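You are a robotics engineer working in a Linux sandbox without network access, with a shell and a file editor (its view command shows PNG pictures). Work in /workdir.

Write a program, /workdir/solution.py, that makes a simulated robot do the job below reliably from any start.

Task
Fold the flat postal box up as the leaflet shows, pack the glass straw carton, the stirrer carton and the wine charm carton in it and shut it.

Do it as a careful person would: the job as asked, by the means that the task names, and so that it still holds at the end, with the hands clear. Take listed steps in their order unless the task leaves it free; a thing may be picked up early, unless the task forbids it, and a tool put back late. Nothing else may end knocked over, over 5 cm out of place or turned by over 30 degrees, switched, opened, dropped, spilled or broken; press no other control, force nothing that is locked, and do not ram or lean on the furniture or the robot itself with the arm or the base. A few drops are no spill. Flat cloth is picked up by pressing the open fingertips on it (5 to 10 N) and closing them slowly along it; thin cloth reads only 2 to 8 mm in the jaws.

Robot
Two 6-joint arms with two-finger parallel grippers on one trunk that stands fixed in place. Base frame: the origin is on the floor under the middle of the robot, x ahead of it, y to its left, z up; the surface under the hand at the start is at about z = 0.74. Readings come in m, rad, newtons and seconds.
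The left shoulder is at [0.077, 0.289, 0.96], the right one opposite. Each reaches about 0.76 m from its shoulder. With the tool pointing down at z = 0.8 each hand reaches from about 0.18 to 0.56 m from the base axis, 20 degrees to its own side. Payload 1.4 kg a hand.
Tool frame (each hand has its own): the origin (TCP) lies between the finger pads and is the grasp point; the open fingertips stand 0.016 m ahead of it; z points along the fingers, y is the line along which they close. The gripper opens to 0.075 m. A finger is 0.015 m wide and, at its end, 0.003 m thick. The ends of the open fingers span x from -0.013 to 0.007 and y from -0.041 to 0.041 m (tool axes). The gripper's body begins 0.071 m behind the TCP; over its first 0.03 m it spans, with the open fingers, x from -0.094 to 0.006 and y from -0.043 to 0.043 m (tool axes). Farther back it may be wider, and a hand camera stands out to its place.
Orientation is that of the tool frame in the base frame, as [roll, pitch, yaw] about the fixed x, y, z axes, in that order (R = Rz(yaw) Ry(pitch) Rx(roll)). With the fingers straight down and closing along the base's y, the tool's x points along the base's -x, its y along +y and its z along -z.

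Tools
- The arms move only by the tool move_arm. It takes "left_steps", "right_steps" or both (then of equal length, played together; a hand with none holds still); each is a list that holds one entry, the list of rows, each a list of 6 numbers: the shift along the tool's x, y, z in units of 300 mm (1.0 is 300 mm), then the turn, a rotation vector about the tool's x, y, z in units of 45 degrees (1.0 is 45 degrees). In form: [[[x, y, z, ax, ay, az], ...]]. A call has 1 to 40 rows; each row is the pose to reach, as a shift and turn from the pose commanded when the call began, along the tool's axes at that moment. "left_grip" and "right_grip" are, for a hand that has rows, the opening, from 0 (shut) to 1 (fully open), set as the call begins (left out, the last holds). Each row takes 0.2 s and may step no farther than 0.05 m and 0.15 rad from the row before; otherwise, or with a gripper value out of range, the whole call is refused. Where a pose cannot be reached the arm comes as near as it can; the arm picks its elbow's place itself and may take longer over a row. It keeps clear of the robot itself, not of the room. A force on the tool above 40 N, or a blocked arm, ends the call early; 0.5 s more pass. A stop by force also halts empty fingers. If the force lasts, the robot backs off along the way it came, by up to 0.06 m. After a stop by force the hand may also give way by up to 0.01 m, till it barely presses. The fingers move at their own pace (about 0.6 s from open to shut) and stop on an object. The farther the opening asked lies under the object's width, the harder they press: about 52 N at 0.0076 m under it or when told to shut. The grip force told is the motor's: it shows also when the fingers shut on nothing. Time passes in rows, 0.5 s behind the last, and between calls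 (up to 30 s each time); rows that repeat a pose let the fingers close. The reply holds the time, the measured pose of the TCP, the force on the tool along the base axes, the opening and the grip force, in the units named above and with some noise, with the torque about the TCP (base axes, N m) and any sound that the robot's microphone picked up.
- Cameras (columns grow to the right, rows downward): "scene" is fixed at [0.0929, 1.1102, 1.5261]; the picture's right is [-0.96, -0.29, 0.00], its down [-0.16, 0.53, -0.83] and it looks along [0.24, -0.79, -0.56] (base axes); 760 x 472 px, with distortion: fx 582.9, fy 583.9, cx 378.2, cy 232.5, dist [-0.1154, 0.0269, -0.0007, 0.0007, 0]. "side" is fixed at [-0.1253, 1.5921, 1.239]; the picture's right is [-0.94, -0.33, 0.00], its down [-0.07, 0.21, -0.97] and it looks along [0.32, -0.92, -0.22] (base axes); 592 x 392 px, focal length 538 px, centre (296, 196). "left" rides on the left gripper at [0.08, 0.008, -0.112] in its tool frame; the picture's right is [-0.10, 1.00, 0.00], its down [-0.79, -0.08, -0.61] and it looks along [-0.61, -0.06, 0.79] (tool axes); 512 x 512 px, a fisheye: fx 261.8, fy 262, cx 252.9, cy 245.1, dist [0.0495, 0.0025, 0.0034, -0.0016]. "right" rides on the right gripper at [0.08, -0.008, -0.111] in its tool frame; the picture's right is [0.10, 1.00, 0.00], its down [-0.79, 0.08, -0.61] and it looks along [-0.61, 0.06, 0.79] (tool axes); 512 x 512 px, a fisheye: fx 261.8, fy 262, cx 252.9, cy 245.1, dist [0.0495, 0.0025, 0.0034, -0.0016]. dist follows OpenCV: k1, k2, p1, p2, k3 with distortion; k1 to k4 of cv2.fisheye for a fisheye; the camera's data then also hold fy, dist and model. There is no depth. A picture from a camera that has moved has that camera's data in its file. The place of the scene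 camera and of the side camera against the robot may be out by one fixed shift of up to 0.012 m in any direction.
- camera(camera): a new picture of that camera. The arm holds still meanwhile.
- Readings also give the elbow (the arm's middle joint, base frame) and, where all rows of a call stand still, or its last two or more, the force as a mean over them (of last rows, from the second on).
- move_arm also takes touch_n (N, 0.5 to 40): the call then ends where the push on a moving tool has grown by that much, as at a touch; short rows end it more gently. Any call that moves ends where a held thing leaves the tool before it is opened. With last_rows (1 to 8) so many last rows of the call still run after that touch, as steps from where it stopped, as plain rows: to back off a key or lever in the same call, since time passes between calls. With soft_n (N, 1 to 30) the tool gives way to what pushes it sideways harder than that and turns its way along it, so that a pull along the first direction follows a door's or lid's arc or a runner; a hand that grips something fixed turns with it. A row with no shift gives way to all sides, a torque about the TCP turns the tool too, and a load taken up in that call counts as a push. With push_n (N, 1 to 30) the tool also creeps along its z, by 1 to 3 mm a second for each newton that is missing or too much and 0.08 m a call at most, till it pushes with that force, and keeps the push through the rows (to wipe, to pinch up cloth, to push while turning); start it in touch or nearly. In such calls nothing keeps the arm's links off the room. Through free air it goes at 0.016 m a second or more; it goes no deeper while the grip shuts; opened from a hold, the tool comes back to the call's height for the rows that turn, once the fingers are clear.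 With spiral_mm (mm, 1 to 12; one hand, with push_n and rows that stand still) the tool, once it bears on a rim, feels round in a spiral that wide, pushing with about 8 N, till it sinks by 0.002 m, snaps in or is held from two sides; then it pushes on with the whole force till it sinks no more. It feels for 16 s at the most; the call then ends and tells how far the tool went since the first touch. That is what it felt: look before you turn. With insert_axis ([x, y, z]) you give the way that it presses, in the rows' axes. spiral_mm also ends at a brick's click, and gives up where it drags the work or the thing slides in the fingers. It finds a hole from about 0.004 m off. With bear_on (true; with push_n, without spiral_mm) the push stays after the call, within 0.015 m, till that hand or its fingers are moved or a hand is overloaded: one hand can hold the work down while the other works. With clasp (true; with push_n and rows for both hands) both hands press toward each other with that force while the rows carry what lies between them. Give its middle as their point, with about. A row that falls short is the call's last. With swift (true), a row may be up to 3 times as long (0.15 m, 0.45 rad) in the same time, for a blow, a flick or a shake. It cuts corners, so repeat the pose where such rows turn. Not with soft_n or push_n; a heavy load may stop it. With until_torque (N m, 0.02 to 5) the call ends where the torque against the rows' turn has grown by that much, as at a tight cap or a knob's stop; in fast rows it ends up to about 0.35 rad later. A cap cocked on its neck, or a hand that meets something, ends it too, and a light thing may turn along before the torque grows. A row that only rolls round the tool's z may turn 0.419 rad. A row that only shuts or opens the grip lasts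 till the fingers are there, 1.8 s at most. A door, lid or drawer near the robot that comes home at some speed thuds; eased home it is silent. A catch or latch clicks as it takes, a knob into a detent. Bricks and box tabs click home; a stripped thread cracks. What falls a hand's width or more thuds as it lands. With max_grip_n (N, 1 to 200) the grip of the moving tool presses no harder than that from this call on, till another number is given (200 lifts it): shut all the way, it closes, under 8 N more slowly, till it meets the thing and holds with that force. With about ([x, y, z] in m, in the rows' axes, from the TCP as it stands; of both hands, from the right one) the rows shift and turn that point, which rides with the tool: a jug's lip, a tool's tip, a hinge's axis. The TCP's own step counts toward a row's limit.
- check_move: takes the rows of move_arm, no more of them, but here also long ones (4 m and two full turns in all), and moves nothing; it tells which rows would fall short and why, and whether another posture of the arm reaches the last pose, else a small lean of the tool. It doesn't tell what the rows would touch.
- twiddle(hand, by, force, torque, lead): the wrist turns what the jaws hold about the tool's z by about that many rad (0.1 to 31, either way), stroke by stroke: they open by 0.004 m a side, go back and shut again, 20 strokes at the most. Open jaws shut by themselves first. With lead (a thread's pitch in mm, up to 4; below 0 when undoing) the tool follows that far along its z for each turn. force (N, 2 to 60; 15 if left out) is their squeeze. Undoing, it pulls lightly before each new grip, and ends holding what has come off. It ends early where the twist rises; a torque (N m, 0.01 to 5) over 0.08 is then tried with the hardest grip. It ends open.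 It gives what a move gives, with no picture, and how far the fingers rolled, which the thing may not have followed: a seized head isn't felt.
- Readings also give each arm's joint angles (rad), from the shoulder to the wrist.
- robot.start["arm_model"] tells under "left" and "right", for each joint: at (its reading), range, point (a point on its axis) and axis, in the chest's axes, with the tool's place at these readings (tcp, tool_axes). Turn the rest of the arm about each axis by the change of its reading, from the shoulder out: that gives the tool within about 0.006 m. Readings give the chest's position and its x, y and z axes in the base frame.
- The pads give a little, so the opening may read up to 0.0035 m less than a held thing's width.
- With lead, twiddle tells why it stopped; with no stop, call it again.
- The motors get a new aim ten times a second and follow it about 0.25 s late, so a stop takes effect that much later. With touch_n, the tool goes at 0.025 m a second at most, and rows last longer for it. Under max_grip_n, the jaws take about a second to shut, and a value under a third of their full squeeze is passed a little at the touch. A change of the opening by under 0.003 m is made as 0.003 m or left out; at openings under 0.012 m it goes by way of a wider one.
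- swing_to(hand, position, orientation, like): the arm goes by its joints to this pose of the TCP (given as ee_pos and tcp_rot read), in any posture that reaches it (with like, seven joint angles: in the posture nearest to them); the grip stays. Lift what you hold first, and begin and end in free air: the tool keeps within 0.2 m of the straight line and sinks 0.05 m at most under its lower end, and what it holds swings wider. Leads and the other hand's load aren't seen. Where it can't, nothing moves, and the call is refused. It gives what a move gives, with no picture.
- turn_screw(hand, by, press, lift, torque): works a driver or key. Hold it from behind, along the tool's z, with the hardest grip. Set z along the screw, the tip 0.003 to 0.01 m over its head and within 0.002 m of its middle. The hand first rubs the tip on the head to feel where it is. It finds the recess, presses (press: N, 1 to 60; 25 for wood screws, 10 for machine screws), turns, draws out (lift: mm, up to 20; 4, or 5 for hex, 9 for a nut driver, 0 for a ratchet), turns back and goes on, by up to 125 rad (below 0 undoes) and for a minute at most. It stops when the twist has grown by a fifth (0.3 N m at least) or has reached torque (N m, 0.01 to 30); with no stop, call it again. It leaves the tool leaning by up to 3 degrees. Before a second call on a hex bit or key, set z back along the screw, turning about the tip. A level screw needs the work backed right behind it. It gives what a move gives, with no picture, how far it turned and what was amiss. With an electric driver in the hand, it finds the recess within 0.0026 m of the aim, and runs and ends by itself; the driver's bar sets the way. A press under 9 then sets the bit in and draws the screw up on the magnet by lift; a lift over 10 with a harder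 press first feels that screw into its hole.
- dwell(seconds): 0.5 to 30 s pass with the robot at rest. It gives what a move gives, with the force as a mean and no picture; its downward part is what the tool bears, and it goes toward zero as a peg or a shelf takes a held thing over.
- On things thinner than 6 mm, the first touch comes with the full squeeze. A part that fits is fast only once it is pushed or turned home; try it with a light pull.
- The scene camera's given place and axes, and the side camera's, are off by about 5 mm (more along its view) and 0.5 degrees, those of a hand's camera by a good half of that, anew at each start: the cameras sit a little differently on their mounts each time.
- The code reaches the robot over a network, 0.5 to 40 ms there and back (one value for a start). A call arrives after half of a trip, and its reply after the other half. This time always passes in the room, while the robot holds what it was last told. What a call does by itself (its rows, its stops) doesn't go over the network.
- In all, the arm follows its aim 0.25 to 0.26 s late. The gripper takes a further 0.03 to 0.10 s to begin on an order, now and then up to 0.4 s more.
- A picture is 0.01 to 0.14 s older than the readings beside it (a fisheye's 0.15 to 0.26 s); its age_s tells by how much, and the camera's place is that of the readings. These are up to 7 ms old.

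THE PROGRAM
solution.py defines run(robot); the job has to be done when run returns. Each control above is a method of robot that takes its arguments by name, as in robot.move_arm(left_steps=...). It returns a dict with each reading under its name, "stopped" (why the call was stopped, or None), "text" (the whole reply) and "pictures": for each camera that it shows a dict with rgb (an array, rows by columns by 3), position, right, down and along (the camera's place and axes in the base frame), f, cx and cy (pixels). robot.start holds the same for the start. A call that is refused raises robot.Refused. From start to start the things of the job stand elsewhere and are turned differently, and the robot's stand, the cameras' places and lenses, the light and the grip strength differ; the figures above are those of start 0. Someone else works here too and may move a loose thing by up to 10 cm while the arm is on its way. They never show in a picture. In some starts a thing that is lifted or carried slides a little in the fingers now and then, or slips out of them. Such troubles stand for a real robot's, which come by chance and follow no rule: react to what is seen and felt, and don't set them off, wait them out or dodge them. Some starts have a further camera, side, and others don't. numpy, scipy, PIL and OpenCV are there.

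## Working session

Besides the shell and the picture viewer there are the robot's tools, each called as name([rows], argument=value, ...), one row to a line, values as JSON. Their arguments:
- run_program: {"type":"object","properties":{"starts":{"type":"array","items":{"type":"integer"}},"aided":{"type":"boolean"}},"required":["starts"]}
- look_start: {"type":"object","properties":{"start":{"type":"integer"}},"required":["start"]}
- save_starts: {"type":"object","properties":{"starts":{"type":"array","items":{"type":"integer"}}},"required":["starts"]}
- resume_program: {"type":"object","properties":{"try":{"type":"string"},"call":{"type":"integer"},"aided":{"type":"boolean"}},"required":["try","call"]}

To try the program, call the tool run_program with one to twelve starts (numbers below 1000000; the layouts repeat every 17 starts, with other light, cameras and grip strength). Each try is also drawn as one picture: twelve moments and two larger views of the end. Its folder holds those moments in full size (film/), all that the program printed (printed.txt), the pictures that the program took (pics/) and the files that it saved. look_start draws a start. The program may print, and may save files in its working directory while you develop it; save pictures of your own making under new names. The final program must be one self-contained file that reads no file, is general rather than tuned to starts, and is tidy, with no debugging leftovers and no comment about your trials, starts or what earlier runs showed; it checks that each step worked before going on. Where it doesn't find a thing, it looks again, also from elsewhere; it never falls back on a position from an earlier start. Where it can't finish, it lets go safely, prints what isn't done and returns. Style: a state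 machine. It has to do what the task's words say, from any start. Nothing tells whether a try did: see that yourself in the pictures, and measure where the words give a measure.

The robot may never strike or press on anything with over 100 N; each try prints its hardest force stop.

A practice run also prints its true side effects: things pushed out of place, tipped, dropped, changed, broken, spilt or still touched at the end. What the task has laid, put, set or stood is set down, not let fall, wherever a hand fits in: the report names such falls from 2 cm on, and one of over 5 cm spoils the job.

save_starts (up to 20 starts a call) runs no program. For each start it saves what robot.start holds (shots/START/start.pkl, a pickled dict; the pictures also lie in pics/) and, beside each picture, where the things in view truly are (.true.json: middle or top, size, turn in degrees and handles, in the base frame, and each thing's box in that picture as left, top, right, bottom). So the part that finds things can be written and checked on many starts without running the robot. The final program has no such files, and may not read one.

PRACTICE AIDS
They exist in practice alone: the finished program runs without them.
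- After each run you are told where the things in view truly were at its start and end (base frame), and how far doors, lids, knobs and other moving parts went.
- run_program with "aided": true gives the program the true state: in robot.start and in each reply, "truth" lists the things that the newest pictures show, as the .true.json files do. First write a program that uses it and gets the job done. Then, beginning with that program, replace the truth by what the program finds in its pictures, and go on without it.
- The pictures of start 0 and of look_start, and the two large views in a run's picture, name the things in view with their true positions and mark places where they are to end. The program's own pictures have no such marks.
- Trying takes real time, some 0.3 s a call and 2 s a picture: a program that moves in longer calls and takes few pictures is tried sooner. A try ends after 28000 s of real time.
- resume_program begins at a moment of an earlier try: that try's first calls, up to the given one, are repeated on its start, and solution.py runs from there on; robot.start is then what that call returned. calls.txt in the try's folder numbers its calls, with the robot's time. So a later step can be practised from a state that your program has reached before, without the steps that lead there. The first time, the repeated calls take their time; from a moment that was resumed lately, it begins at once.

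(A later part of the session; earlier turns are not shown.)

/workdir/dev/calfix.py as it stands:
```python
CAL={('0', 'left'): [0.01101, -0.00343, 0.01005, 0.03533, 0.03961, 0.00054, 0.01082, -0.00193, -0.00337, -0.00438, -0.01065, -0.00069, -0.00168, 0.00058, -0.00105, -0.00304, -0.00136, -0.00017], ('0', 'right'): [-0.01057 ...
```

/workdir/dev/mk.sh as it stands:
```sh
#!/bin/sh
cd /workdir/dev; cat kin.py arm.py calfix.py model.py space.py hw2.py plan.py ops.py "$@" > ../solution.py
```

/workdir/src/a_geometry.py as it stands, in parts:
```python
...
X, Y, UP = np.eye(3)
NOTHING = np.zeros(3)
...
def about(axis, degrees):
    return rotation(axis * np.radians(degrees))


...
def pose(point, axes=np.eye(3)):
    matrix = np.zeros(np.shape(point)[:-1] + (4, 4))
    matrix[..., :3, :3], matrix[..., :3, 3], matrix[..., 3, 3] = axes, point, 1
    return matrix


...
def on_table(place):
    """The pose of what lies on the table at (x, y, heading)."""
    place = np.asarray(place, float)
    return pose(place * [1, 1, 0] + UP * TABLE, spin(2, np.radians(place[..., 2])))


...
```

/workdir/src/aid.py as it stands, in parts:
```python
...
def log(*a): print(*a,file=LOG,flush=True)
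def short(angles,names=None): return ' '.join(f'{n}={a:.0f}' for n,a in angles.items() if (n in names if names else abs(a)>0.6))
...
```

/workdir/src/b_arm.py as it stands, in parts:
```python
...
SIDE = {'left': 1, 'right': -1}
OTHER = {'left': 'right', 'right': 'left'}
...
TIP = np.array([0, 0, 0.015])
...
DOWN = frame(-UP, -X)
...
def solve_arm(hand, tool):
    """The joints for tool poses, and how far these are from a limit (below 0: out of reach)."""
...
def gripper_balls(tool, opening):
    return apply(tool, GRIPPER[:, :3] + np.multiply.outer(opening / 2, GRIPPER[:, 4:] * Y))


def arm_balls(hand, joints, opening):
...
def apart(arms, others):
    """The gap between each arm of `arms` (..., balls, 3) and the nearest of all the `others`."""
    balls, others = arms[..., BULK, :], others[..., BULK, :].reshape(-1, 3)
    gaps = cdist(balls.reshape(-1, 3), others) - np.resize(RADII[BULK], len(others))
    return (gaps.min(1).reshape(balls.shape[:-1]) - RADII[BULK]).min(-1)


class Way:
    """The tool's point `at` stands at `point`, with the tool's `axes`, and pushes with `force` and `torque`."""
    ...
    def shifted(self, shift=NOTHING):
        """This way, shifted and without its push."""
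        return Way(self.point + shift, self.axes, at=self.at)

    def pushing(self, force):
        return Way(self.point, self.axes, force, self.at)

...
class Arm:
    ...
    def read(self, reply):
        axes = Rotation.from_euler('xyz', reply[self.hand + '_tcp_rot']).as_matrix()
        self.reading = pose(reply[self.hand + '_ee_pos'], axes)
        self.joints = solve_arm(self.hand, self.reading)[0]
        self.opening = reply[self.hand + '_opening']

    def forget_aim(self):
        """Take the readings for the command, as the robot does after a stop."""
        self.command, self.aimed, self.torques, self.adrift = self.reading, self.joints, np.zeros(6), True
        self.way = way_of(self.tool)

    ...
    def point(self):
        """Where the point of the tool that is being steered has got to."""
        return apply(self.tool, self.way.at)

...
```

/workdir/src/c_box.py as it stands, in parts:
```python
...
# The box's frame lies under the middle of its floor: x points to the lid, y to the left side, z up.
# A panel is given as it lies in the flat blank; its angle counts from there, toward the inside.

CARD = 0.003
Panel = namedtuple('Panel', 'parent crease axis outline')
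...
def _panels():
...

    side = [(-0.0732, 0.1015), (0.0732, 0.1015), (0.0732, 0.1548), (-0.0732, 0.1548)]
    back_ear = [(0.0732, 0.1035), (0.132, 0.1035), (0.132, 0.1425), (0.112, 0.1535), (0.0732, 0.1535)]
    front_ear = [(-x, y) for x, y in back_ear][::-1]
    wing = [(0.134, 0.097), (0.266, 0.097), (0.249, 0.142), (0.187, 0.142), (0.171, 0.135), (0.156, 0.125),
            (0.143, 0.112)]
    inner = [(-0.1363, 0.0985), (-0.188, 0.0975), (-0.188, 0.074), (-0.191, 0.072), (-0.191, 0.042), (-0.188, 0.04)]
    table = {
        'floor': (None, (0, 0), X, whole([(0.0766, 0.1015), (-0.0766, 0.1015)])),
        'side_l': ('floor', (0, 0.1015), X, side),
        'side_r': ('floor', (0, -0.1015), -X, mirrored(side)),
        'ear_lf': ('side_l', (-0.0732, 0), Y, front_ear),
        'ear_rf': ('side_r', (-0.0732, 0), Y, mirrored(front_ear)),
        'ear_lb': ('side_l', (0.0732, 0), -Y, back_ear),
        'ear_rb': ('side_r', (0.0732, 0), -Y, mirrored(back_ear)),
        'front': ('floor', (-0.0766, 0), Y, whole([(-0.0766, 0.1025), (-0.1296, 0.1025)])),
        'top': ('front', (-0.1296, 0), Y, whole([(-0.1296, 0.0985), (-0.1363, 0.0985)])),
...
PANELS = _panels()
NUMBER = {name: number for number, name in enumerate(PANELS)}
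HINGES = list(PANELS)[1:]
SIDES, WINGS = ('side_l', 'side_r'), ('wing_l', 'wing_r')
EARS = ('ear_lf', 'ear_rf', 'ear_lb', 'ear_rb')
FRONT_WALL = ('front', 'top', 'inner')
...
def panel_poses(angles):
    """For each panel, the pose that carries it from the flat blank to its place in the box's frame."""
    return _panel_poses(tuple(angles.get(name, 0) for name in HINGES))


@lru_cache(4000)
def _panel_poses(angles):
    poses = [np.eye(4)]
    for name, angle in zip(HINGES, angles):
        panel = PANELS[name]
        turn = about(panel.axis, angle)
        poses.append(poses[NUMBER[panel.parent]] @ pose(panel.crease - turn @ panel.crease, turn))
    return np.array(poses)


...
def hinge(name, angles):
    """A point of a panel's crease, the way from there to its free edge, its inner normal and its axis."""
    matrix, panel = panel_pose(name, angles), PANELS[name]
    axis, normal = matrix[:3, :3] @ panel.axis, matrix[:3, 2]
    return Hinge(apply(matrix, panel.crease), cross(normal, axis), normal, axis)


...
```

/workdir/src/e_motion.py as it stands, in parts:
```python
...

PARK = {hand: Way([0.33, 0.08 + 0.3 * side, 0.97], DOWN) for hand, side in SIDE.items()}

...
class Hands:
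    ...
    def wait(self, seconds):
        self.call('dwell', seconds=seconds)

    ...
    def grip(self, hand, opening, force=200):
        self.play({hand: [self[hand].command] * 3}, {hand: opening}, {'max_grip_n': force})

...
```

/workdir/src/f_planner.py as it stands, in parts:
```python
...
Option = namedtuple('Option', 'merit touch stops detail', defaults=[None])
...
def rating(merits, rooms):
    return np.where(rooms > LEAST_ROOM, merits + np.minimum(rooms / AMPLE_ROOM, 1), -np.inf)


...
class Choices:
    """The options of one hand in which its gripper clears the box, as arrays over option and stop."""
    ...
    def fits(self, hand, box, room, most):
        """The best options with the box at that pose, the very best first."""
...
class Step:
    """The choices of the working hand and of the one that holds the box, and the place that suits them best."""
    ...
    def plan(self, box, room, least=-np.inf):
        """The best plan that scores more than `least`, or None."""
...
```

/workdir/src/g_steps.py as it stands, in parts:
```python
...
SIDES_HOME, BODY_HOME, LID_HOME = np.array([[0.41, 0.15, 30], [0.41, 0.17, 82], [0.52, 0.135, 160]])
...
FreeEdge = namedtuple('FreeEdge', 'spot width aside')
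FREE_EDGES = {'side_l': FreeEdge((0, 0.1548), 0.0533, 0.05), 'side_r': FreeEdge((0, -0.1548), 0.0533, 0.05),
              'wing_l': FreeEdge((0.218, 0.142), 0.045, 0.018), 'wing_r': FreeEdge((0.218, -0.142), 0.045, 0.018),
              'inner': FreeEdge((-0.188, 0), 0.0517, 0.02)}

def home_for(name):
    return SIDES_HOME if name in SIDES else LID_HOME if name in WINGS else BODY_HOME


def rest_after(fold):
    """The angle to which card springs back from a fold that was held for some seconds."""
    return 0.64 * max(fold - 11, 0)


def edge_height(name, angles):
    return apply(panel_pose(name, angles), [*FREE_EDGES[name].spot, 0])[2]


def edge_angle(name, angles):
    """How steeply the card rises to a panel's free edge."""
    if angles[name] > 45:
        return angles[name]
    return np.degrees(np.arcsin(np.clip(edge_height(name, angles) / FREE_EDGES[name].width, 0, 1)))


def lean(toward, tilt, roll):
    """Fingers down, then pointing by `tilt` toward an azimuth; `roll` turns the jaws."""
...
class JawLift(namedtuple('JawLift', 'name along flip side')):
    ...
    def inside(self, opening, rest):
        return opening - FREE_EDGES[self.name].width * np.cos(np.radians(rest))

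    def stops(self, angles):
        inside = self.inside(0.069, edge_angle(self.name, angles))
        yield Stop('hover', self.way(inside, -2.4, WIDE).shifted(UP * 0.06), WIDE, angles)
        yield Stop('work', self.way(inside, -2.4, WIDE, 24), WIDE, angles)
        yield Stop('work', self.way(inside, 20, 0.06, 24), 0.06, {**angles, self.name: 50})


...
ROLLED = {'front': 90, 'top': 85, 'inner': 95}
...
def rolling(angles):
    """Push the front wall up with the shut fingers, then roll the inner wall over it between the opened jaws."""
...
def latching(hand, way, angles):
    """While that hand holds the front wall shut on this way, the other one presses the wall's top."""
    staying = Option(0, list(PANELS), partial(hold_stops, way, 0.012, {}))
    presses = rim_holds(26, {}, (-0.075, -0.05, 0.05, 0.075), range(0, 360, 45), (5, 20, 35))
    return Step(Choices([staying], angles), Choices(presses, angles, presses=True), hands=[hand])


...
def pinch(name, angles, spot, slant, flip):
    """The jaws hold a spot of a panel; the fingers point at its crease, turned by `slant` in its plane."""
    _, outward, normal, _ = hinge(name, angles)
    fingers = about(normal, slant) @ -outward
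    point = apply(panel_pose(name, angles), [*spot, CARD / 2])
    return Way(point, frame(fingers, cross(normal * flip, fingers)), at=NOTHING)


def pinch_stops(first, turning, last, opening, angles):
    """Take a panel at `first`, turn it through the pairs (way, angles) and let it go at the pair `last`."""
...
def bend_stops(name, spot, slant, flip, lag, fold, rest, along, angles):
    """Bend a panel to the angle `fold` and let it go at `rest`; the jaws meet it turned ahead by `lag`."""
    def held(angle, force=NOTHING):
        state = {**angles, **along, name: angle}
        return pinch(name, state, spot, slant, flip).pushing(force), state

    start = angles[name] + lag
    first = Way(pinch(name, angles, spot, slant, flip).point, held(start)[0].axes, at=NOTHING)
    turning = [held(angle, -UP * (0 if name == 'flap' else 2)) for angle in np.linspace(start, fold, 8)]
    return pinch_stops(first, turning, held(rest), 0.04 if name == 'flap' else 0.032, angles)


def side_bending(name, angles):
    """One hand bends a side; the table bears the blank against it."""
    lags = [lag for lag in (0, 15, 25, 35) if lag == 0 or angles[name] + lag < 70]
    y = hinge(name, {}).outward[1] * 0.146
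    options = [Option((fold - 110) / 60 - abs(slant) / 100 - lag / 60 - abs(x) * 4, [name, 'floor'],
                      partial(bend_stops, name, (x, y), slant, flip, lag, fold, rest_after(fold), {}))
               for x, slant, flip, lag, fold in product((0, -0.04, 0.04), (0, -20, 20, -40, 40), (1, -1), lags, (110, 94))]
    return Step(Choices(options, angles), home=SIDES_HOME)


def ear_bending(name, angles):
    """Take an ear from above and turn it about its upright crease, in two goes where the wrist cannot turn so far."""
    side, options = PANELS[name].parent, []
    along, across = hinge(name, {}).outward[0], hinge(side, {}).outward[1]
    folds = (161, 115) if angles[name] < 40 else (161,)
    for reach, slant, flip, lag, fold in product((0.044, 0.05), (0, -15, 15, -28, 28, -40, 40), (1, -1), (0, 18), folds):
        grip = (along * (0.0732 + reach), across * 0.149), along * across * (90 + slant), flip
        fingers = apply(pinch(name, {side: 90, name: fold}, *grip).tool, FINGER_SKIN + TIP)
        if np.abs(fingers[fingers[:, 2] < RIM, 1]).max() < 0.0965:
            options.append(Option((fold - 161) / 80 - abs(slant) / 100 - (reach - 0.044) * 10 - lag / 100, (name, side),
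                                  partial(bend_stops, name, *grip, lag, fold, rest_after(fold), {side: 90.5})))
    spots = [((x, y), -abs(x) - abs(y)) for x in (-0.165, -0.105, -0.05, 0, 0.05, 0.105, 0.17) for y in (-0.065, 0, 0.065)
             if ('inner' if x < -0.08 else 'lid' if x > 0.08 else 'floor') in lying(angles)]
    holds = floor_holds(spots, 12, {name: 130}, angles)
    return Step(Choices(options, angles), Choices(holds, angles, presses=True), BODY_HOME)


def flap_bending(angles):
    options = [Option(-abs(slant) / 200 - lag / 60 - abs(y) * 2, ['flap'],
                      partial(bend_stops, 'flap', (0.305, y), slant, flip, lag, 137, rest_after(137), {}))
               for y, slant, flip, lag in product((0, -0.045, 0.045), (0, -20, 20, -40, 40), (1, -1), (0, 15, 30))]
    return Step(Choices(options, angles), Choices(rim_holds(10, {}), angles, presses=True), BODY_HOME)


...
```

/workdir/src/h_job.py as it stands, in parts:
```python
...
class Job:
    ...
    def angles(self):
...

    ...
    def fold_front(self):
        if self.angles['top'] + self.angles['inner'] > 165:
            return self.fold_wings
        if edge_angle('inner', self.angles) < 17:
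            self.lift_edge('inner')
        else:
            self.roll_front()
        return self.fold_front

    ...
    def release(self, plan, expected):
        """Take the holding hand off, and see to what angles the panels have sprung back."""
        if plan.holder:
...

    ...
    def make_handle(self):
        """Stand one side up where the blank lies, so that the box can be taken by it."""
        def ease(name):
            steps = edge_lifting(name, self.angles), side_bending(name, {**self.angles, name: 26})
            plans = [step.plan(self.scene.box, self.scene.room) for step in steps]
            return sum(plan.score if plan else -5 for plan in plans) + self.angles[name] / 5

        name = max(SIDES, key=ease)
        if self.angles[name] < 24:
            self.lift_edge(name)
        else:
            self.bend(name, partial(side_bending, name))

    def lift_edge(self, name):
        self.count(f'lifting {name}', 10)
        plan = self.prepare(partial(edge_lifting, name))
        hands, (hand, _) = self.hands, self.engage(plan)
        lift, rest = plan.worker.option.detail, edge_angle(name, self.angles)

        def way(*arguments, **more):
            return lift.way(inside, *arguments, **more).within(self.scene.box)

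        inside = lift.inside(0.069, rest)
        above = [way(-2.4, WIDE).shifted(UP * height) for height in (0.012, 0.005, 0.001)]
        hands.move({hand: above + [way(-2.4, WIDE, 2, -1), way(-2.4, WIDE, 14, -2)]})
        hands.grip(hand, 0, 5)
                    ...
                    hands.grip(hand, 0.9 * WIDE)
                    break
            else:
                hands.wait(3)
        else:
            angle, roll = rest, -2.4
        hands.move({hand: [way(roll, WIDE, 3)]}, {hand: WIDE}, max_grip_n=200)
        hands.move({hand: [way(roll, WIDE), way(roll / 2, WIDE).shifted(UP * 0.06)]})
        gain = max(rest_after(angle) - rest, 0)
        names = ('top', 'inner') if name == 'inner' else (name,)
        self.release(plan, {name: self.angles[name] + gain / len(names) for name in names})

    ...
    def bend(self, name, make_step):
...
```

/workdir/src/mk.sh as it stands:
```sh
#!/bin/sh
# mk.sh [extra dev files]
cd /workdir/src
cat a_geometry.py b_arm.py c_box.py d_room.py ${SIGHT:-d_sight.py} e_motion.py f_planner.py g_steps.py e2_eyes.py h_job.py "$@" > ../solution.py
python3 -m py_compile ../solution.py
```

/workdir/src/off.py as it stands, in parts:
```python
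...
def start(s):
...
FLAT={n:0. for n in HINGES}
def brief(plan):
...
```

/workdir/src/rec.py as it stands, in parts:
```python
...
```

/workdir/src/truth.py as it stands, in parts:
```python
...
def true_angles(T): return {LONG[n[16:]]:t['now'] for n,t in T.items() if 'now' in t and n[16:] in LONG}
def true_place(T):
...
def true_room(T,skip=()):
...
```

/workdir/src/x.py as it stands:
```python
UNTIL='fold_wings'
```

```bash
cd /workdir/src; python3 - <<'E'
s=open('c_box.py').read()
s=s.replace("'floor': (None, (0, 0), X, whole","'floor': (None, (-0.0766, 0), -Y, whole")
s=s.replace("""# A panel is given as it lies in the flat blank; its angle counts from there, toward the inside.
""","""# A panel is given as it lies in the flat blank; its angle counts from there, toward the inside.
# The floor's own angle tips the whole box over its front crease.
""")
s=s.replace("for name in HINGES))\n\n\n@lru","for name in PANELS))\n\n\n@lru")
s=s.replace("""    poses = [np.eye(4)]
    for name, angle in zip(HINGES, angles):
        panel = PANELS[name]
        turn = about(panel.axis, angle)
        poses.append(poses[NUMBER[panel.parent]] @ pose(panel.crease - turn @ panel.crease, turn))
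    return np.array(poses)""","""    poses = []
    for panel, angle in zip(PANELS.values(), angles):
        turn, parent = about(panel.axis, angle), poses[NUMBER[panel.parent]] if panel.parent else np.eye(4)
        poses.append(parent @ pose(panel.crease - turn @ panel.crease, turn))
    return np.array(poses)""")
open('c_box.py','w').write(s)
s=open('g_steps.py').read()
s=s.replace("""'wing_r': FreeEdge((0.218, -0.142), 0.045, 0.018),
              'inner': FreeEdge((-0.188, 0), 0.0517, 0.02)}""","""'wing_r': FreeEdge((0.218, -0.142), 0.045, 0.018)}""")
s=s.replace("return SIDES_HOME if name in SIDES else LID_HOME if name in WINGS else BODY_HOME","return SIDES_HOME if name in SIDES else LID_HOME")
s=s.replace('''def edge_angle(name, angles):
    """How steeply the card rises to a panel's free edge."""
    if angles[name] > 45:
        return angles[name]
    return np.degrees(np.arcsin(np.clip(edge_height(name, angles) / FREE_EDGES[name].width, 0, 1)))


''','')
s=s.replace("inside = self.inside(0.069, edge_angle(self.name, angles))","inside = self.inside(0.069, angles[self.name])")
s=s.replace('''def ear_bending(name, angles):''','''def ear_grip(name, reach, height, slant, flip):
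    """The spot, slant and flip for a pinch that takes an ear from above."""
    along, across = hinge(name, {}).outward[0], hinge(PANELS[name].parent, {}).outward[1]
    return (along * (0.0732 + reach), across * (0.1015 + height)), along * across * (90 + slant), flip


def ear_bending(name, angles):''')
s=s.replace('''    along, across = hinge(name, {}).outward[0], hinge(side, {}).outward[1]
    folds =''','''    folds =''')
s=s.replace("grip = (along * (0.0732 + reach), across * 0.149), along * across * (90 + slant), flip","grip = ear_grip(name, reach, 0.0475, slant, flip)")
s=s.replace('''def flap_bending(angles):''','''def tip_stops(ear, grip, tilt, angles):
    def held(floor, front, force):
        state = {**angles, 'floor': floor, 'front': front}
        return pinch(ear, state, *grip).pushing(-UP * force), state

    turning = [held(angle, max(angle, angles['front']), min(angle / 4, 4)) for angle in np.linspace(0, tilt, 6)]
    return pinch_stops(turning[0][0], turning, held(0, rest_after(tilt), 0), 0.032, angles)


def front_tipping(angles):
    """Take the box by a front ear and tip it forward, so that the table bends the front wall up."""
    options = [Option((tilt - 38) / 20 - abs(slant) / 100, (ear, PANELS[ear].parent),
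                      partial(tip_stops, ear, ear_grip(ear, 0.036, 0.041, slant, flip), tilt))
               for ear, slant, flip, tilt in product(EARS[:2], (0, -15, 15, -28, 28), (1, -1), (38, 32))]
    return Step(Choices(options, angles), home=BODY_HOME)


def flap_bending(angles):''')
open('g_steps.py','w').write(s)
s=open('h_job.py').read()
s=s.replace("""        if edge_angle('inner', self.angles) < 17:
            self.lift_edge('inner')""","""        if self.angles['front'] < 9:
            self.bend('front', front_tipping)""")
s=s.replace("if self.angles[name] < 24:","if self.angles[name] < 18.5:").replace("{**self.angles, name: 26}","{**self.angles, name: 20}")
s=s.replace("plan.worker.option.detail, edge_angle(name, self.angles)","plan.worker.option.detail, max(self.angles[name], 0)")
s=s.replace("""        gain = max(rest_after(angle) - rest, 0)
        names = ('top', 'inner') if name == 'inner' else (name,)
        self.release(plan, {name: self.angles[name] + gain / len(names) for name in names})""","""        self.release(plan, {name: max(rest_after(angle), rest)})""")
open('h_job.py','w').write(s)
s=open('e_motion.py').read()
s=s.replace("PARK = {hand: Way([0.33, 0.08 + 0.3 * side, 0.97], DOWN) for hand, side in SIDE.items()}","PARK = {hand: Way([0.37, 0.08 + 0.31 * side, 1.03], about(Y, -20) @ DOWN) for hand, side in SIDE.items()}")
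open('e_motion.py','w').write(s)
E
cat > t3.py <<'E'
exec(open('off.py').read())
for h in SIDE: print(solve_arm(h,PARK[h].tool))
d,T=start(0); room=true_room(T)
A={**FLAT,'side_l':90,'side_r':91,**{e:95 for e in EARS}}
st=front_tipping(A); print(len(st.work.options))
for p in ([0.41,0.17,82],[0.385,0.144,94],[0.384,0.146,58],[0.41,0.15,30],[0.45,0.1,120]): print(p,brief(st.plan(on_table(p),room)))
for s in range(17):
    d,T=start(s); room=true_room(T); B=on_table(true_place(T))
    print(s,[brief(side_bending(n,{**FLAT,n:19}).plan(B,room)) for n in SIDES])
E
python3 t3.py; echo "RESUME=(84,480)" > x.py; SIGHT=stub.py ./mk.sh truth.py ../dev/calfix.py aid.py x.py
```

```text
(array([-0.302,  0.054,  1.51 ,  1.243,  1.469, -0.284]), np.float64(0.2917737093624966))
(array([0.237, 0.032, 1.534, 1.236, 1.651, 0.224]), np.float64(0.29887824518081785))
40
[0.41, 0.17, 82] 2.00l(0.00/1.0)
[0.385, 0.144, 94] 2.00r(0.00/1.0)
[0.384, 0.146, 58] 2.00l(0.00/1.0)
[0.41, 0.15, 30] 2.00l(0.00/1.0)
[0.45, 0.1, 120] 1.85r(-0.15/1.0)
0 ['1.67l(-0.25/1.0)', '1.28r(-0.72/1.0)']
1 ['1.55l(-0.45/1.0)', '1.15r(-0.85/1.0)']
2 ['1.70l(-0.25/1.0)', '0.95r(-1.05/1.0)']
3 ['0.86l(-0.98/1.0)', '1.58l(-0.42/1.0)']
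4 ['1.75l(-0.25/1.0)', '0.86r(-0.98/1.0)']
5 ['-0.11r(-1.41/1.0)', 'None']
6 ['1.22l(-0.78/1.0)', '0.86r(-0.98/1.0)']
7 ['1.75l(-0.25/1.0)', '0.97r(-0.88/1.0)']
8 ['1.42l(-0.58/1.0)', 'None']
9 ['None', 'None']
10 ['1.42l(-0.58/1.0)', 'None']
11 ['1.22l(-0.78/1.0)', '0.86l(-1.14/1.0)']
12 ['0.81l(-0.74/1.0)', 'None']
13 ['1.75l(-0.25/1.0)', '1.47r(-0.45/1.0)']
14 ['1.58l(-0.42/1.0)', 'None']
15 ['1.58l(-0.42/1.0)', '1.22l(-0.78/1.0)']
16 ['1.62l(-0.25/1.0)', '1.06l(-0.94/1.0)']
```

```bash
cd /workdir/src; python3 - <<'E'
s=open('g_steps.py').read()
s=s.replace("""    start = angles[name] + lag
    first = Way(pinch(name, angles, spot, slant, flip).point, held(start)[0].axes, at=NOTHING)
""","""    start, opening = angles[name] + lag, 0.04 if name == 'flap' else 0.032
    first = Way(pinch(name, angles, spot, slant, flip).point, held(start)[0].axes, at=NOTHING)
    first = first.shifted(UP * max(0.002 - gripper_balls(first.tool, opening)[:, 2].min(), 0))
""")
s=s.replace("held(rest), 0.04 if name == 'flap' else 0.032, angles)","held(rest), opening, angles)")
s=s.replace("lags = [lag for lag in (0, 15, 25, 35) if lag == 0 or angles[name] + lag < 70]","lags = [lag for lag in (0, 15, 25, 35, 45) if lag == 0 or angles[name] + lag < 70]")
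open('g_steps.py','w').write(s)
E
python3 t3.py | tail -17; SIGHT=stub.py ./mk.sh truth.py ../dev/calfix.py aid.py x.py
```

```text
0 ['1.59l(-0.25/1.0)', '1.28r(-0.72/1.0)']
1 ['1.55l(-0.45/1.0)', '1.25l(-0.75/1.0)']
2 ['1.63l(-0.25/1.0)', '1.02r(-0.98/1.0)']
3 ['1.02l(-0.98/1.0)', '1.58l(-0.42/1.0)']
4 ['1.75l(-0.25/1.0)', '1.19r(-0.81/1.0)']
5 ['0.11r(-1.58/1.0)', 'None']
6 ['1.25l(-0.75/1.0)', '1.19r(-0.81/1.0)']
7 ['1.75l(-0.25/1.0)', '1.12r(-0.88/1.0)']
8 ['1.42l(-0.58/1.0)', 'None']
9 ['0.91l(-0.95/1.0)', 'None']
10 ['1.42l(-0.58/1.0)', 'None']
11 ['1.22l(-0.78/1.0)', '0.81l(-1.14/1.0)']
12 ['1.25l(-0.75/1.0)', 'None']
13 ['1.75l(-0.25/1.0)', '1.55r(-0.45/1.0)']
14 ['1.58l(-0.42/1.0)', 'None']
15 ['1.56l(-0.42/1.0)', '1.22l(-0.78/1.0)']
16 ['1.59l(-0.41/1.0)', '1.05l(-0.95/1.0)']
```

resume_program(try="084_start0", call=480, aided=true)

```text
start 0: the program ran to its end; ended at 869 s after 0 calls; force stops 0; side effects: none; picture: runs/085_start0/film.png
truly, at the start (base frame, m): flat postal box middle [0.393, 0.166, 0.741], turned -92.0 degrees; glass straw carton middle [0.25, -0.158, 0.753], turned 71.0 degrees; flat postal box inside top [0.395, 0.166, 0.743], turned -92.0 degrees; stirrer carton middle [0.319, -0.185, 0.753], turned 68.0 degrees; wine charm carton middle [0.387, -0.213, 0.754], turned 65.0 degrees; white order tray middle [0.319, -0.185, 0.746], turned 68.0 degrees; flat postal box front wall middle [0.29, 0.169, 0.741], turned to -0.0 degrees (shut 90.0, open 0.0); flat postal box wall top middle [0.26, 0.17, 0.741], turned to -0.0 degrees (shut 90.0, open 0.0); flat postal box right front ear middle [0.287, 0.041, 0.741], turned to -0.0 degrees (shut 90.0, open 0.0); flat postal box inner wall middle [0.231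, 0.171, 0.741], turned to 0.0 degrees (shut 90.0, open 0.0); flat postal box right side middle [0.39, 0.038, 0.741], turned to 0.0 degrees (shut 90.0, open 0.0); flat postal box left front ear middle [0.295, 0.297, 0.741], turned to -0.0 degrees (shut 90.0, open 0.0); flat postal box back wall middle [0.497, 0.162, 0.741], turned to -0.0 degrees (shut 90.0, open 0.0); flat postal box left side middle [0.397, 0.294, 0.741], turned to 0.0 degrees (shut 90.0, open 0.0); flat postal box right back ear middle [0.492, 0.035, 0.741], turned to 0.0 degrees (shut 90.0, open 0.0); flat postal box left back ear middle [0.5, 0.29, 0.741], turned to 0.0 degrees (shut 90.0, open 0.0)
truly, at the end (base frame, m): flat postal box middle [0.389, 0.145, 0.742], turned 3.0 degrees; glass straw carton middle [0.25, -0.158, 0.753], turned 71.0 degrees; flat postal box inside top [0.389, 0.146, 0.743], turned 3.0 degrees; stirrer carton middle [0.319, -0.185, 0.753], turned 68.0 degrees; wine charm carton middle [0.387, -0.213, 0.754], turned 65.0 degrees; flat postal box right back ear middle [0.457, 0.218, 0.767], turned to 96.2 degrees (shut 90.0, open 0.0); flat postal box left back ear middle [0.314, 0.212, 0.768], turned to 95.3 degrees (shut 90.0, open 0.0); flat postal box right front ear middle [0.464, 0.078, 0.768], turned to 95.2 degrees (shut 90.0, open 0.0); flat postal box back wall middle [0.384, 0.248, 0.742], turned to 0.2 degrees (shut 90.0, open 0.0); flat postal box right side middle [0.49, 0.149, 0.769], turned to 91.8 degrees (shut 90.0, open 0.0); flat postal box left side middle [0.288, 0.14, 0.769], turned to 90.7 degrees (shut 90.0, open 0.0); flat postal box front wall middle [0.394, 0.042, 0.742], turned to -0.9 degrees (shut 90.0, open 0.0); flat postal box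 left front ear middle [0.321, 0.071, 0.768], turned to 95.4 degrees (shut 90.0, open 0.0); flat postal box wall top middle [0.395, 0.012, 0.742], turned to 0.2 degrees (shut 90.0, open 0.0); flat postal box lid middle [0.38, 0.346, 0.741], turned to 0.1 degrees (shut 90.0, open 0.0); flat postal box inner wall middle [0.397, -0.018, 0.742], turned to 0.4 degrees (shut 90.0, open 0.0)
truly, parts that move: flat postal box front wall turns from 90 (shut) to 0 (open) degrees: -0 at the start, -2.2 to 0.4 on the way, -0.9 at the end; flat postal box wall top turns from 90 (shut) to 0 (open) degrees: -0 at the start, -0.3 to 0.6 on the way, 0.2 at the end; flat postal box right front ear turns from 90 (shut) to 0 (open) degrees: -0 at the start, -74.7 to 160.5 on the way, 95.2 at the end; flat postal box inner wall turns from 90 (shut) to 0 (open) degrees: 0 at the start, -0.1 to 1.1 on the way, 0.4 at the end; flat postal box right side turns from 90 (shut) to 0 (open) degrees: 0 at the start, 0 to 160 on the way, 91.8 at the end; flat postal box left front ear turns from 90 (shut) to 0 (open) degrees: -0 at the start, -71.4 to 160.8 on the way, 95.4 at the end; flat postal box back wall turns from 90 (shut) to 0 (open) degrees: -0 at the start, -0.6 to 0.6 on the way, 0.2 at the end; flat postal box left side turns from 90 (shut) to 0 (open) degrees: 0 at the start, 0 to 159 on the way, 90.7 at the end
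```

```bash
cd /workdir; cat runs/085_start0/log.txt
```

```text
Traceback (most recent call last):
  File "solution.py", line 1851, in run
    k=pickle.load(open(glob.glob(f'/workdir/runs/{RESUME[0]:03d}_*/snaps.pkl')[0],'rb'))[RESUME[1]]; SPY.calls=RESUME[1]; SPY.seen={**k['seen'],**SPY.seen}
      ~~~~~~~~~~~~~~~~~~~~~~~~~~~~~~~~~~~~~~~~~~~~~~~~~~~~~~~~~~~~~~~~~~~~~~~~~~~~~~~~~~^^^^^^^^^^^
KeyError: 480

end [0] t=869 cpu=1 ear_rb=96 ear_lb=95 ear_rf=95 side_r=92 side_l=91 front=-1 ear_lf=95
```

```bash
cd /workdir/src; sed -i "s#glob.glob(f'/workdir/runs/{RESUME\[0\]:03d}_\*/snaps.pkl')\[0\]#f'/workdir/runs/{RESUME[0]}/snaps.pkl'#" aid.py; echo "RESUME=('084_start0',480)" > x.py; SIGHT=stub.py ./mk.sh truth.py ../dev/calfix.py aid.py x.py; grep -c "RESUME\[0\]}/snaps" ../solution.py
```

```text
1
```

resume_program(try="084_start0", call=480, aided=true)

```text
start 0: the program ran to its end; ended at 961 s after 65 calls; force stops 0; side effects: postal box is still touched; postal box front is still touched; postal box inner is still touched; picture: runs/086_start0/film.png
truly, at the start (base frame, m): flat postal box middle [0.393, 0.166, 0.741], turned -92.0 degrees; glass straw carton middle [0.25, -0.158, 0.753], turned 71.0 degrees; flat postal box inside top [0.395, 0.166, 0.743], turned -92.0 degrees; stirrer carton middle [0.319, -0.185, 0.753], turned 68.0 degrees; wine charm carton middle [0.387, -0.213, 0.754], turned 65.0 degrees; white order tray middle [0.319, -0.185, 0.746], turned 68.0 degrees; flat postal box front wall middle [0.29, 0.169, 0.741], turned to -0.0 degrees (shut 90.0, open 0.0); flat postal box wall top middle [0.26, 0.17, 0.741], turned to -0.0 degrees (shut 90.0, open 0.0); flat postal box right front ear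 middle [0.287, 0.041, 0.741], turned to -0.0 degrees (shut 90.0, open 0.0); flat postal box inner wall middle [0.231, 0.171, 0.741], turned to 0.0 degrees (shut 90.0, open 0.0); flat postal box right side middle [0.39, 0.038, 0.741], turned to 0.0 degrees (shut 90.0, open 0.0); flat postal box left front ear middle [0.295, 0.297, 0.741], turned to -0.0 degrees (shut 90.0, open 0.0); flat postal box back wall middle [0.497, 0.162, 0.741], turned to -0.0 degrees (shut 90.0, open 0.0); flat postal box left side middle [0.397, 0.294, 0.741], turned to 0.0 degrees (shut 90.0, open 0.0); flat postal box right back ear middle [0.492, 0.035, 0.741], turned to 0.0 degrees (shut 90.0, open 0.0); flat postal box left back ear middle [0.5, 0.29, 0.741], turned to 0.0 degrees (shut 90.0, open 0.0)
truly, at the end (base frame, m): flat postal box middle [0.388, 0.155, 0.741], turned 3.0 degrees; glass straw carton middle [0.25, -0.158, 0.753], turned 71.0 degrees; flat postal box inside top [0.388, 0.157, 0.743], turned 3.0 degrees; stirrer carton middle [0.319, -0.185, 0.753], turned 68.0 degrees; wine charm carton middle [0.387, -0.213, 0.754], turned 65.0 degrees; flat postal box front wall middle [0.392, 0.078, 0.768], turned to 89.3 degrees (shut 90.0, open 0.0); flat postal box inner wall middle [0.392, 0.088, 0.771], turned to 101.3 degrees (shut 90.0, open 0.0); flat postal box wall top middle [0.392, 0.081, 0.796], turned to 71.8 degrees (shut 90.0, open 0.0); flat postal box back wall middle [0.383, 0.258, 0.742], turned to 0.0 degrees (shut 90.0, open 0.0); flat postal box left back ear middle [0.313, 0.222, 0.767], turned to 94.7 degrees (shut 90.0, open 0.0); flat postal box right front ear middle [0.464, 0.085, 0.767], turned to 89.6 degrees (shut 90.0, open 0.0); flat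 postal box left front ear middle [0.321, 0.078, 0.767], turned to 89.6 degrees (shut 90.0, open 0.0); flat postal box right back ear middle [0.456, 0.229, 0.767], turned to 95.5 degrees (shut 90.0, open 0.0); flat postal box left side middle [0.287, 0.149, 0.768], turned to 91.0 degrees (shut 90.0, open 0.0); flat postal box right side middle [0.489, 0.16, 0.768], turned to 91.4 degrees (shut 90.0, open 0.0); flat postal box lid middle [0.377, 0.356, 0.742], turned to -0.0 degrees (shut 90.0, open 0.0)
truly, parts that move: flat postal box front wall turns from 90 (shut) to 0 (open) degrees: -0 at the start, -0.9 to 90.7 on the way, 89.3 at the end; flat postal box wall top turns from 90 (shut) to 0 (open) degrees: -0 at the start, -0 to 98.6 on the way, 71.8 at the end; flat postal box right front ear turns from 90 (shut) to 0 (open) degrees: -0 at the start, -0 to 96.1 on the way, 89.6 at the end; flat postal box inner wall turns from 90 (shut) to 0 (open) degrees: 0 at the start, 0 to 101.3 on the way, 101.3 at the end; flat postal box right side turns from 90 (shut) to 0 (open) degrees: 0 at the start, 0 to 91.8 on the way, 91.4 at the end; flat postal box left front ear turns from 90 (shut) to 0 (open) degrees: -0 at the start, -0 to 96.1 on the way, 89.6 at the end; flat postal box back wall turns from 90 (shut) to 0 (open) degrees: -0 at the start, -1.5 to 0.3 on the way, 0 at the end; flat postal box left side turns from 90 (shut) to 0 (open) degrees: 0 at the start, 0 to 91.2 on the way, 91 at the end
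```

```bash
cd /workdir; cat runs/086_start0/log.txt
```

```text
[480] t=869 cpu=0 bending front
  plan 2.00 right z[-0.  0. -1.] share 1.0  at [ 0.389  0.145 92.568]
  -> front^37 | true front=18 | seen front=18
[495] t=898 cpu=1 rolling the front wall
  plan 1.69 right z[ 0.4 -0.3 -0.9] share 1.0 hold [ 0.05 -0.  ] 1.0 at [ 0.389  0.146 93.242]
   [536] stopped: stopped in row 3 (right hand): the held thing left the tool; the commanded pose is now the measured one
   [540] stopped: stopped in row 3 (right hand): the held thing left the tool; the commanded pose is now the measured one
Traceback (most recent call last):
  File "solution.py", line 1856, in run
    experiment(job) if 'experiment' in globals() else job.run()
                                                      ~~~~~~~^^
  File "solution.py", line 1504, in run
    state = state()
  File "solution.py", line 1823, in g
    r=f(self,*a,**k)
  File "solution.py", line 1458, in fold_front
    self.roll_front()
    ~~~~~~~~~~~~~~~^^
  File "solution.py", line 1668, in roll_front
    self.latch_front(plan, path['roll'][-1].way.within(inverse(self.scene.box)))
    ~~~~~~~~~~~~~~~~^^^^^^^^^^^^^^^^^^^^^^^^^^^^^^^^^^^^^^^^^^^^^^^^^^^^^^^^^^^^
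  File "solution.py", line 1687, in latch_front
    raise Trouble('no hand reaches the top of the front wall')
<run_path>.Trouble: no hand reaches the top of the front wall

end [545] t=961 cpu=2 front=89 top=72 ear_rf=90 inner=101 side_r=91 ear_lf=90 side_l=91 ear_rb=96 ear_lb=95
```

```bash
cd /workdir; python3 src/rec.py 86 0 505 545 right front top inner | cut -c1-170; sed -n 189,195p dev/ops.py
```

```text
506 move t=919.5 aim [-198.   -9.   34.] F [0. 0. 0.] got [-1. -1.  3.] op=0.0 g=40 front=18.0 top=0.2 inner=0.4 [0. 0.]
507 move t=920.8 aim [-182.   -9.   34.] F [ 4.  0. -1.] got [-7.  5.  3.] op=0.0 g=40 front=16.4 top=0.2 inner=0.4 [0. 0.]
508 move t=921.9 aim [-173.    9.   54.] F [4. 0. 1.] got [-6.  1. -2.] op=0.0 g=40 front=27.0 top=3.3 inner=2.8 [0. 0.]
509 move t=923.0 aim [-160.    9.   72.] F [ 3. -0.  2.] got [-5.  1. -2.] op=0.0 g=40 front=37.0 top=6.9 inner=6.0 [0. 0.]
510 move t=924.2 aim [-143.    9.   88.] F [3. 0. 1.] got [-3.  0. -2.] op=0.0 g=40 front=50.8 top=8.0 inner=7.0 [-0.  -0.2]
511 move t=925.3 aim [-122.    6.   89.] F [3. 0. 1.] got [-6.  5. -0.] op=0.0 g=40 front=62.8 top=7.7 inner=6.8 [-0.  -0.2]
512 move t=926.4 aim [-105.    6.   97.] F [3. 0. 0.] got [-6.  5. -1.] op=0.0 g=41 front=74.5 top=7.5 inner=6.6 [-0.  -0.2]
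513 move t=927.5 aim [-88.   0.  98.] F [ 3.  0. -0.] got [-8.  8. -0.] op=0.0 g=40 front=85.7 top=7.1 inner=6.3 [-0.  -0.2]
514 move t=928.6 aim [-65.   0.  97.] F [ 3. -0. -1.] got [-8.  6.  1.] op=0.0 g=40 front=90.6 top=11.9 inner=9.9 [-0.  -0.2]
515 move t=930.4 aim [-53.  -1.  92.] F [ 5.  0. -4.] got [-1.  1.  4.] op=66.1 g=0 front=90.7 top=30.6 inner=13.4 [-0.  -0.2]
516 move t=931.3 aim [-61.  -3.  88.] F [ 5.  0. -4.] got [ 1. -0.  3.] op=66.1 g=0 front=90.7 top=32.0 inner=13.3 [-0.  -0.2]
517 move t=932.2 aim [-69.  -5.  85.] F [ 5.  0. -4.] got [ 7. -7.  3.] op=66.2 g=1 front=90.7 top=33.0 inner=12.5 [-0.  -0.2]
518 move t=933.1 aim [-76.  -5.  83.] F [ 5.  0. -4.] got [-2.  1.  3.] op=66.1 g=0 front=90.7 top=30.4 inner=9.7 [-0.  -0.2]
519 move t=934.4 aim [-63.  -5.  73.] F [ 3. -0. -6.] got [-5.  5.  5.] op=66.2 g=0 front=90.7 top=44.2 inner=12.0 [-0.  -0.2]
520 move t=935.4 aim [-57.  -4.  75.] F [ 3. -0. -6.] got [-6.  5.  5.] op=66.1 g=0 front=90.7 top=48.1 inner=12.0 [-0.  -0.2]
521 move t=936.3 aim [-53.  -3.  78.] F [ 3. -0. -6.] got [-5.  3.  5.] op=66.0 g=0 front=90.7 top=49.9 inner=12.0 [-0.  -0.2]
522 move t=937.2 aim [-49.  -2.  81.] F [ 3. -0. -6.] got [-0. -4.  3.] op=66.0 g=0 front=90.7 top=49.9 inner=10.8 [-0.  -0.2]
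523 move t=938.3 aim [-38.  -1.  72.] F [ 1. -0. -6.] got [-4.  2.  6.] op=66.0 g=0 front=90.6 top=66.5 inner=12.8 [-0.  -0.2]
524 move t=939.3 aim [-33.   0.  74.] F [ 1. -0. -6.] got [-8.  5.  5.] op=66.0 g=0 front=90.3 top=68.5 inner=12.8 [-0.  -0.2]
525 move t=940.3 aim [-28.   1.  77.] F [ 1. -0. -6.] got [-7.  2.  3.] op=66.0 g=0 front=90.2 top=69.8 inner=13.2 [-0.  -0.2]
526 move t=941.2 aim [-24.   2.  80.] F [ 1. -0. -6.] got [-7.  3.  4.] op=66.0 g=0 front=90.0 top=70.1 inner=12.2 [-0.  -0.2]
527 move t=942.3 aim [-18.   1.  71.] F [-0. -0. -6.] got [-5.  2.  7.] op=59.9 g=0 front=89.7 top=73.1 inner=22.9 [-0.  -0.2]
528 move t=943.0 aim [-14.   1.  71.] F [-0. -0. -6.] got [-4.  1.  5.] op=60.0 g=0 front=89.5 top=74.1 inner=24.2 [-0.  -0.2]
529 move t=944.3 aim [-32.   0.  63.] F [ 1.  0. -6.] got [-9.  7.  5.] op=51.0 g=0 front=89.0 top=75.8 inner=23.5 [0. 0.]
530 move t=945.1 aim [-32.  -1.  58.] F [ 1.  0. -6.] got [-1.  0.  5.] op=51.0 g=0 front=90.6 top=80.7 inner=21.2 [0. 0.]
531 move t=946.2 aim [-34.  -3.  45.] F [ 3. -0. -5.] got [-0. -2.  6.] op=47.3 g=1 front=90.6 top=92.0 inner=21.2 [0. 0.]
532 move t=946.9 aim [-34.  -4.  41.] F [ 3. -0. -5.] got [-3.  2.  5.] op=47.2 g=1 front=90.6 top=93.8 inner=21.2 [0. 0.]
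533 move t=948.1 aim [-36.  -6.  27.] F [ 4. -0. -5.] got [-14.   9.   6.] op=41.4 g=4 front=90.6 top=98.6 inner=26.8 [-0.  -0.2]
534 move t=949.0 aim [-36.  -7.  21.] F [ 4. -0. -5.] got [-10.   8.   8.] op=41.2 g=3 front=90.6 top=98.6 inner=29.3 [-0.  -0.2]
535 move t=949.8 aim [-36.  -9.  17.] F [ 4. -0. -5.] got [-4.  3.  8.] op=41.3 g=3 front=90.6 top=98.6 inner=32.9 [-0.  -0.2]
536 move t=951.1 aim [-39.  -9.   4.] F [ 4. -0. -4.] got [-0. -1.  0.] op=39.9 g=4 front=90.5 top=98.3 inner=44.3 [-2.3  1.3]
537 move t=952.0 aim [-39.  -9.   4.] F [ 4. -0. -4.] got [-10.   5.   5.] op=40.1 g=4 front=90.5 top=98.2 inner=44.4 [-0.7  1.4]
538 move t=952.7 aim [-39.  -7.   8.] F [ 4. -0. -4.] got [  6. -11.   2.] op=40.2 g=4 front=90.5 top=98.2 inner=44.4 [-0.7  1.4]
539 move t=953.4 aim [-39.  -6.  12.] F [ 4. -0. -4.] got [-1. -5.  1.] op=40.2 g=4 front=90.5 top=98.2 inner=44.4 [-0.7  1.4]
540 move t=954.9 aim [-79.   0.   3.] F [ 0.  0. -5.] got [ 1. -1. -0.] op=39.9 g=3 front=90.4 top=98.0 inner=45.1 [-0.9  1.5]
541 move t=955.8 aim [-79.   0.   3.] F [ 0.  0. -5.] got [ 6. -8.  5.] op=39.8 g=3 front=90.4 top=98.0 inner=45.2 [-0.9  1.5]
542 move t=957.9 aim [-79.   0.   3.] F [ 0.  0. -5.] got [ 5. -8.  6.] op=39.9 g=3 front=90.4 top=98.0 inner=45.2 [-0.7  1.4]
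543 move t=959.1 aim [-79.   0.   3.] F [ 0.  0. -5.] got [ 2. -2.  5.] op=30.7 g=4 front=90.3 top=98.0 inner=57.1 [2.5 1.1]
544 move t=960.0 aim [-79.   0.   3.] F [ 0.  0. -5.] got [-6.  6.  4.] op=22.7 g=18 front=88.8 top=86.4 inner=77.9 [6.  0.7]
545 move t=960.7 aim [-79.   0.   3.] F [ 0.  0. -5.] got [-2.  3.  4.] op=14.6 g=15 front=89.3 top=71.8 inner=101.3 [8.4 0.5]
    def roll_front(s):
        b=s.b; c,k=s.begin(front_rolls(s.world),'front'); h=c.hand; B=s.world.B; n=len(DIE)
        for w in c.ways[1:-n]: b.move({h:w},step=0.008); report(b,B,' ',(h,))
        log('call',b.calls)
        s.follow(h,c.ways[-n:],[[(UP,0.025),(B[:3,0],0 if d[6] else 0.025),(B[:3,1],0.008)] for d in DIE],[d[3]/0.075 for d in DIE],0.005)
        log('call',b.calls)
        return c,k
```

```bash
cd /workdir/src; cat > t4.py <<'E'
exec(open('off.py').read())
d,T=start(0); room=true_room(T)
A={**FLAT,'side_l':90,'side_r':91,**{e:95 for e in EARS},'front':18}
st=rolling(A)
for p in ([0.41,0.17,82],[0.389,0.146,93],[0.385,0.146,58]):
    B=on_table(p); print(p,brief(st.plan(B,room)))
    for hand in SIDE:
        f=st.work.fits(hand,B,room,40)
        for i,n in enumerate(f.numbers[:8]):
            o=st.work.options[n]; last=list(o.stops(A))[-1].way
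            way=Way([-0.0781,last.point[1],0.003],last.axes,-UP*5,TIP-Y*np.sign(last.axes[0,1])*0.006)
            L=latching(hand,way,{**A,**ROLLED}); H=L.hold.fits(OTHER[hand],B,room,300)
            me=arm_balls(hand,solve_arm(hand,B@way.tool)[0],0.012)
            g=apart(H.balls,me).min(1); k=g.argmax()
            w=list(L.hold.options[H.numbers[k]].stops(A))[1].way
            print('  ',hand,o.stops.args,f'{rating(f.merits,f.rooms)[i]:.2f} gap {g.max()*1e3:.0f} share {H.shares[k]:.1f}',w.point,w.axes[:,2], 'n>10mm',(g>0.01).sum())
E
python3 t4.py
```

```text
[0.41, 0.17, 82] 1.46r(-0.30/1.0;-0.24/1.0)
   left (0, -30, -90) 0.70 gap 14 share 0.6 [-0.072 -0.075  0.057] [ 0.574  0.    -0.819] n>10mm 3
   left (0.025, -30, -90) 0.55 gap 37 share 0.6 [-0.072 -0.075  0.057] [ 0.574  0.    -0.819] n>10mm 3
   left (0.025, -15, -90) 0.50 gap 14 share 0.6 [-0.072 -0.075  0.057] [ 0.574  0.    -0.819] n>10mm 3
   left (-0.025, -30, -90) 0.03 gap 12 share 0.6 [-0.072 -0.075  0.057] [ 0.574  0.    -0.819] n>10mm 1
   right (0, -30, -90) 0.70 gap 14 share 1.0 [-0.072 -0.075  0.057] [-0.342  0.    -0.94 ] n>10mm 2
   right (0.025, -30, -90) 0.55 gap 35 share 0.9 [-0.072 -0.075  0.057] [-0.574  0.    -0.819] n>10mm 7
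   right (0.025, -15, -90) 0.35 gap 14 share 0.9 [-0.072 -0.075  0.057] [-0.574  0.    -0.819] n>10mm 1
   right (-0.025, -30, -90) 0.03 gap 5 share 1.0 [-0.072  0.075  0.057] [-0.574  0.    -0.819] n>10mm 0
[0.389, 0.146, 93] 1.69r(-0.15/1.0;-0.15/1.0)
   right (0, -15, -90) 0.85 gap 8 share 1.0 [-0.072  0.075  0.057] [-0.574  0.    -0.819] n>10mm 0
   right (0, -30, -90) 0.70 gap 14 share 0.9 [-0.072 -0.075  0.057] [-0.574  0.    -0.819] n>10mm 2
   right (0.025, -15, -90) 0.70 gap 9 share 0.9 [-0.072 -0.075  0.057] [-0.574  0.    -0.819] n>10mm 0
   right (0.025, -30, -90) 0.55 gap 31 share 0.9 [-0.072 -0.075  0.057] [-0.574  0.    -0.819] n>10mm 8
   right (-0.025, -15, -90) 0.36 gap 8 share 0.9 [-0.072  0.05   0.057] [-0.574  0.    -0.819] n>10mm 0
   right (-0.025, -30, -90) 0.03 gap 5 share 1.0 [-0.072  0.075  0.057] [-0.574  0.    -0.819] n>10mm 0
[0.385, 0.146, 58] 1.54r(-0.30/1.0;-0.15/1.0)
   left (-0.025, 0, -90) 0.40 gap 1 share 0.5 [-0.072  0.05   0.057] [ 0.574  0.    -0.819] n>10mm 0
   right (-0.025, 15, 90) 0.70 gap 33 share 1.0 [-0.072  0.075  0.057] [-0.    -0.342 -0.94 ] n>10mm 10
   right (0, 15, 90) 0.65 gap 9 share 1.0 [-0.072  0.075  0.057] [-0.    -0.342 -0.94 ] n>10mm 0
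   right (-0.025, 0, 90) 0.65 gap 9 share 1.0 [-0.072  0.075  0.057] [-0.    -0.342 -0.94 ] n>10mm 0
   right (0, 15, -90) 0.47 gap 12 share 1.0 [-0.072  0.05   0.057] [-0.406 -0.406 -0.819] n>10mm 2
   right (-0.025, 0, -90) 0.40 gap 10 share 1.0 [-0.072  0.05   0.057] [-0.574  0.    -0.819] n>10mm 1
   right (0, 30, 90) 0.33 gap 35 share 1.0 [-0.072  0.075  0.057] [-0.    -0.342 -0.94 ] n>10mm 13
   right (0.025, 30, 90) 0.05 gap 14 share 1.0 [-0.072  0.075  0.057] [-0.    -0.342 -0.94 ] n>10mm 1
   right (-0.025, 15, -90) -0.07 gap 24 share 1.0 [-0.072  0.05   0.057] [-0.406 -0.406 -0.819] n>10mm 10
```

```bash
cd /workdir; tail -3 runs/086_start0/calls.txt; cd src; cat > x.py <<'E'
RESUME=('086_start0',480)
def experiment(job):
    hands=job.hands; SPY.calls=545
    for a in hands.arms.values(): a.read(SPY.start); a.forget_aim()
    def show(t): log(t,f"op={hands['right'].opening*1e3:.1f} g={SPY.last['right_grasp_force']:.0f}",short(true_angles(SPY.seen),FRONT_WALL),hands.heard)
    for f in (16,20,25,30,36,44,200):
        hands.grip('right',0,f); show(f)
        if 'click' in hands.heard: break
    hands.wait(2); show('wait')
    for f in (30,22,16):
        hands.grip('right',0,f); show(f)
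    for o in (0.012,0.015,0.02,0.03):
        hands.grip('right',o); show(o)
E
SIGHT=stub.py ./mk.sh truth.py ../dev/calfix.py aid.py x.py
```

```text
543 959.1 s move_arm
544 960.0 s move_arm
545 960.7 s move_arm
```

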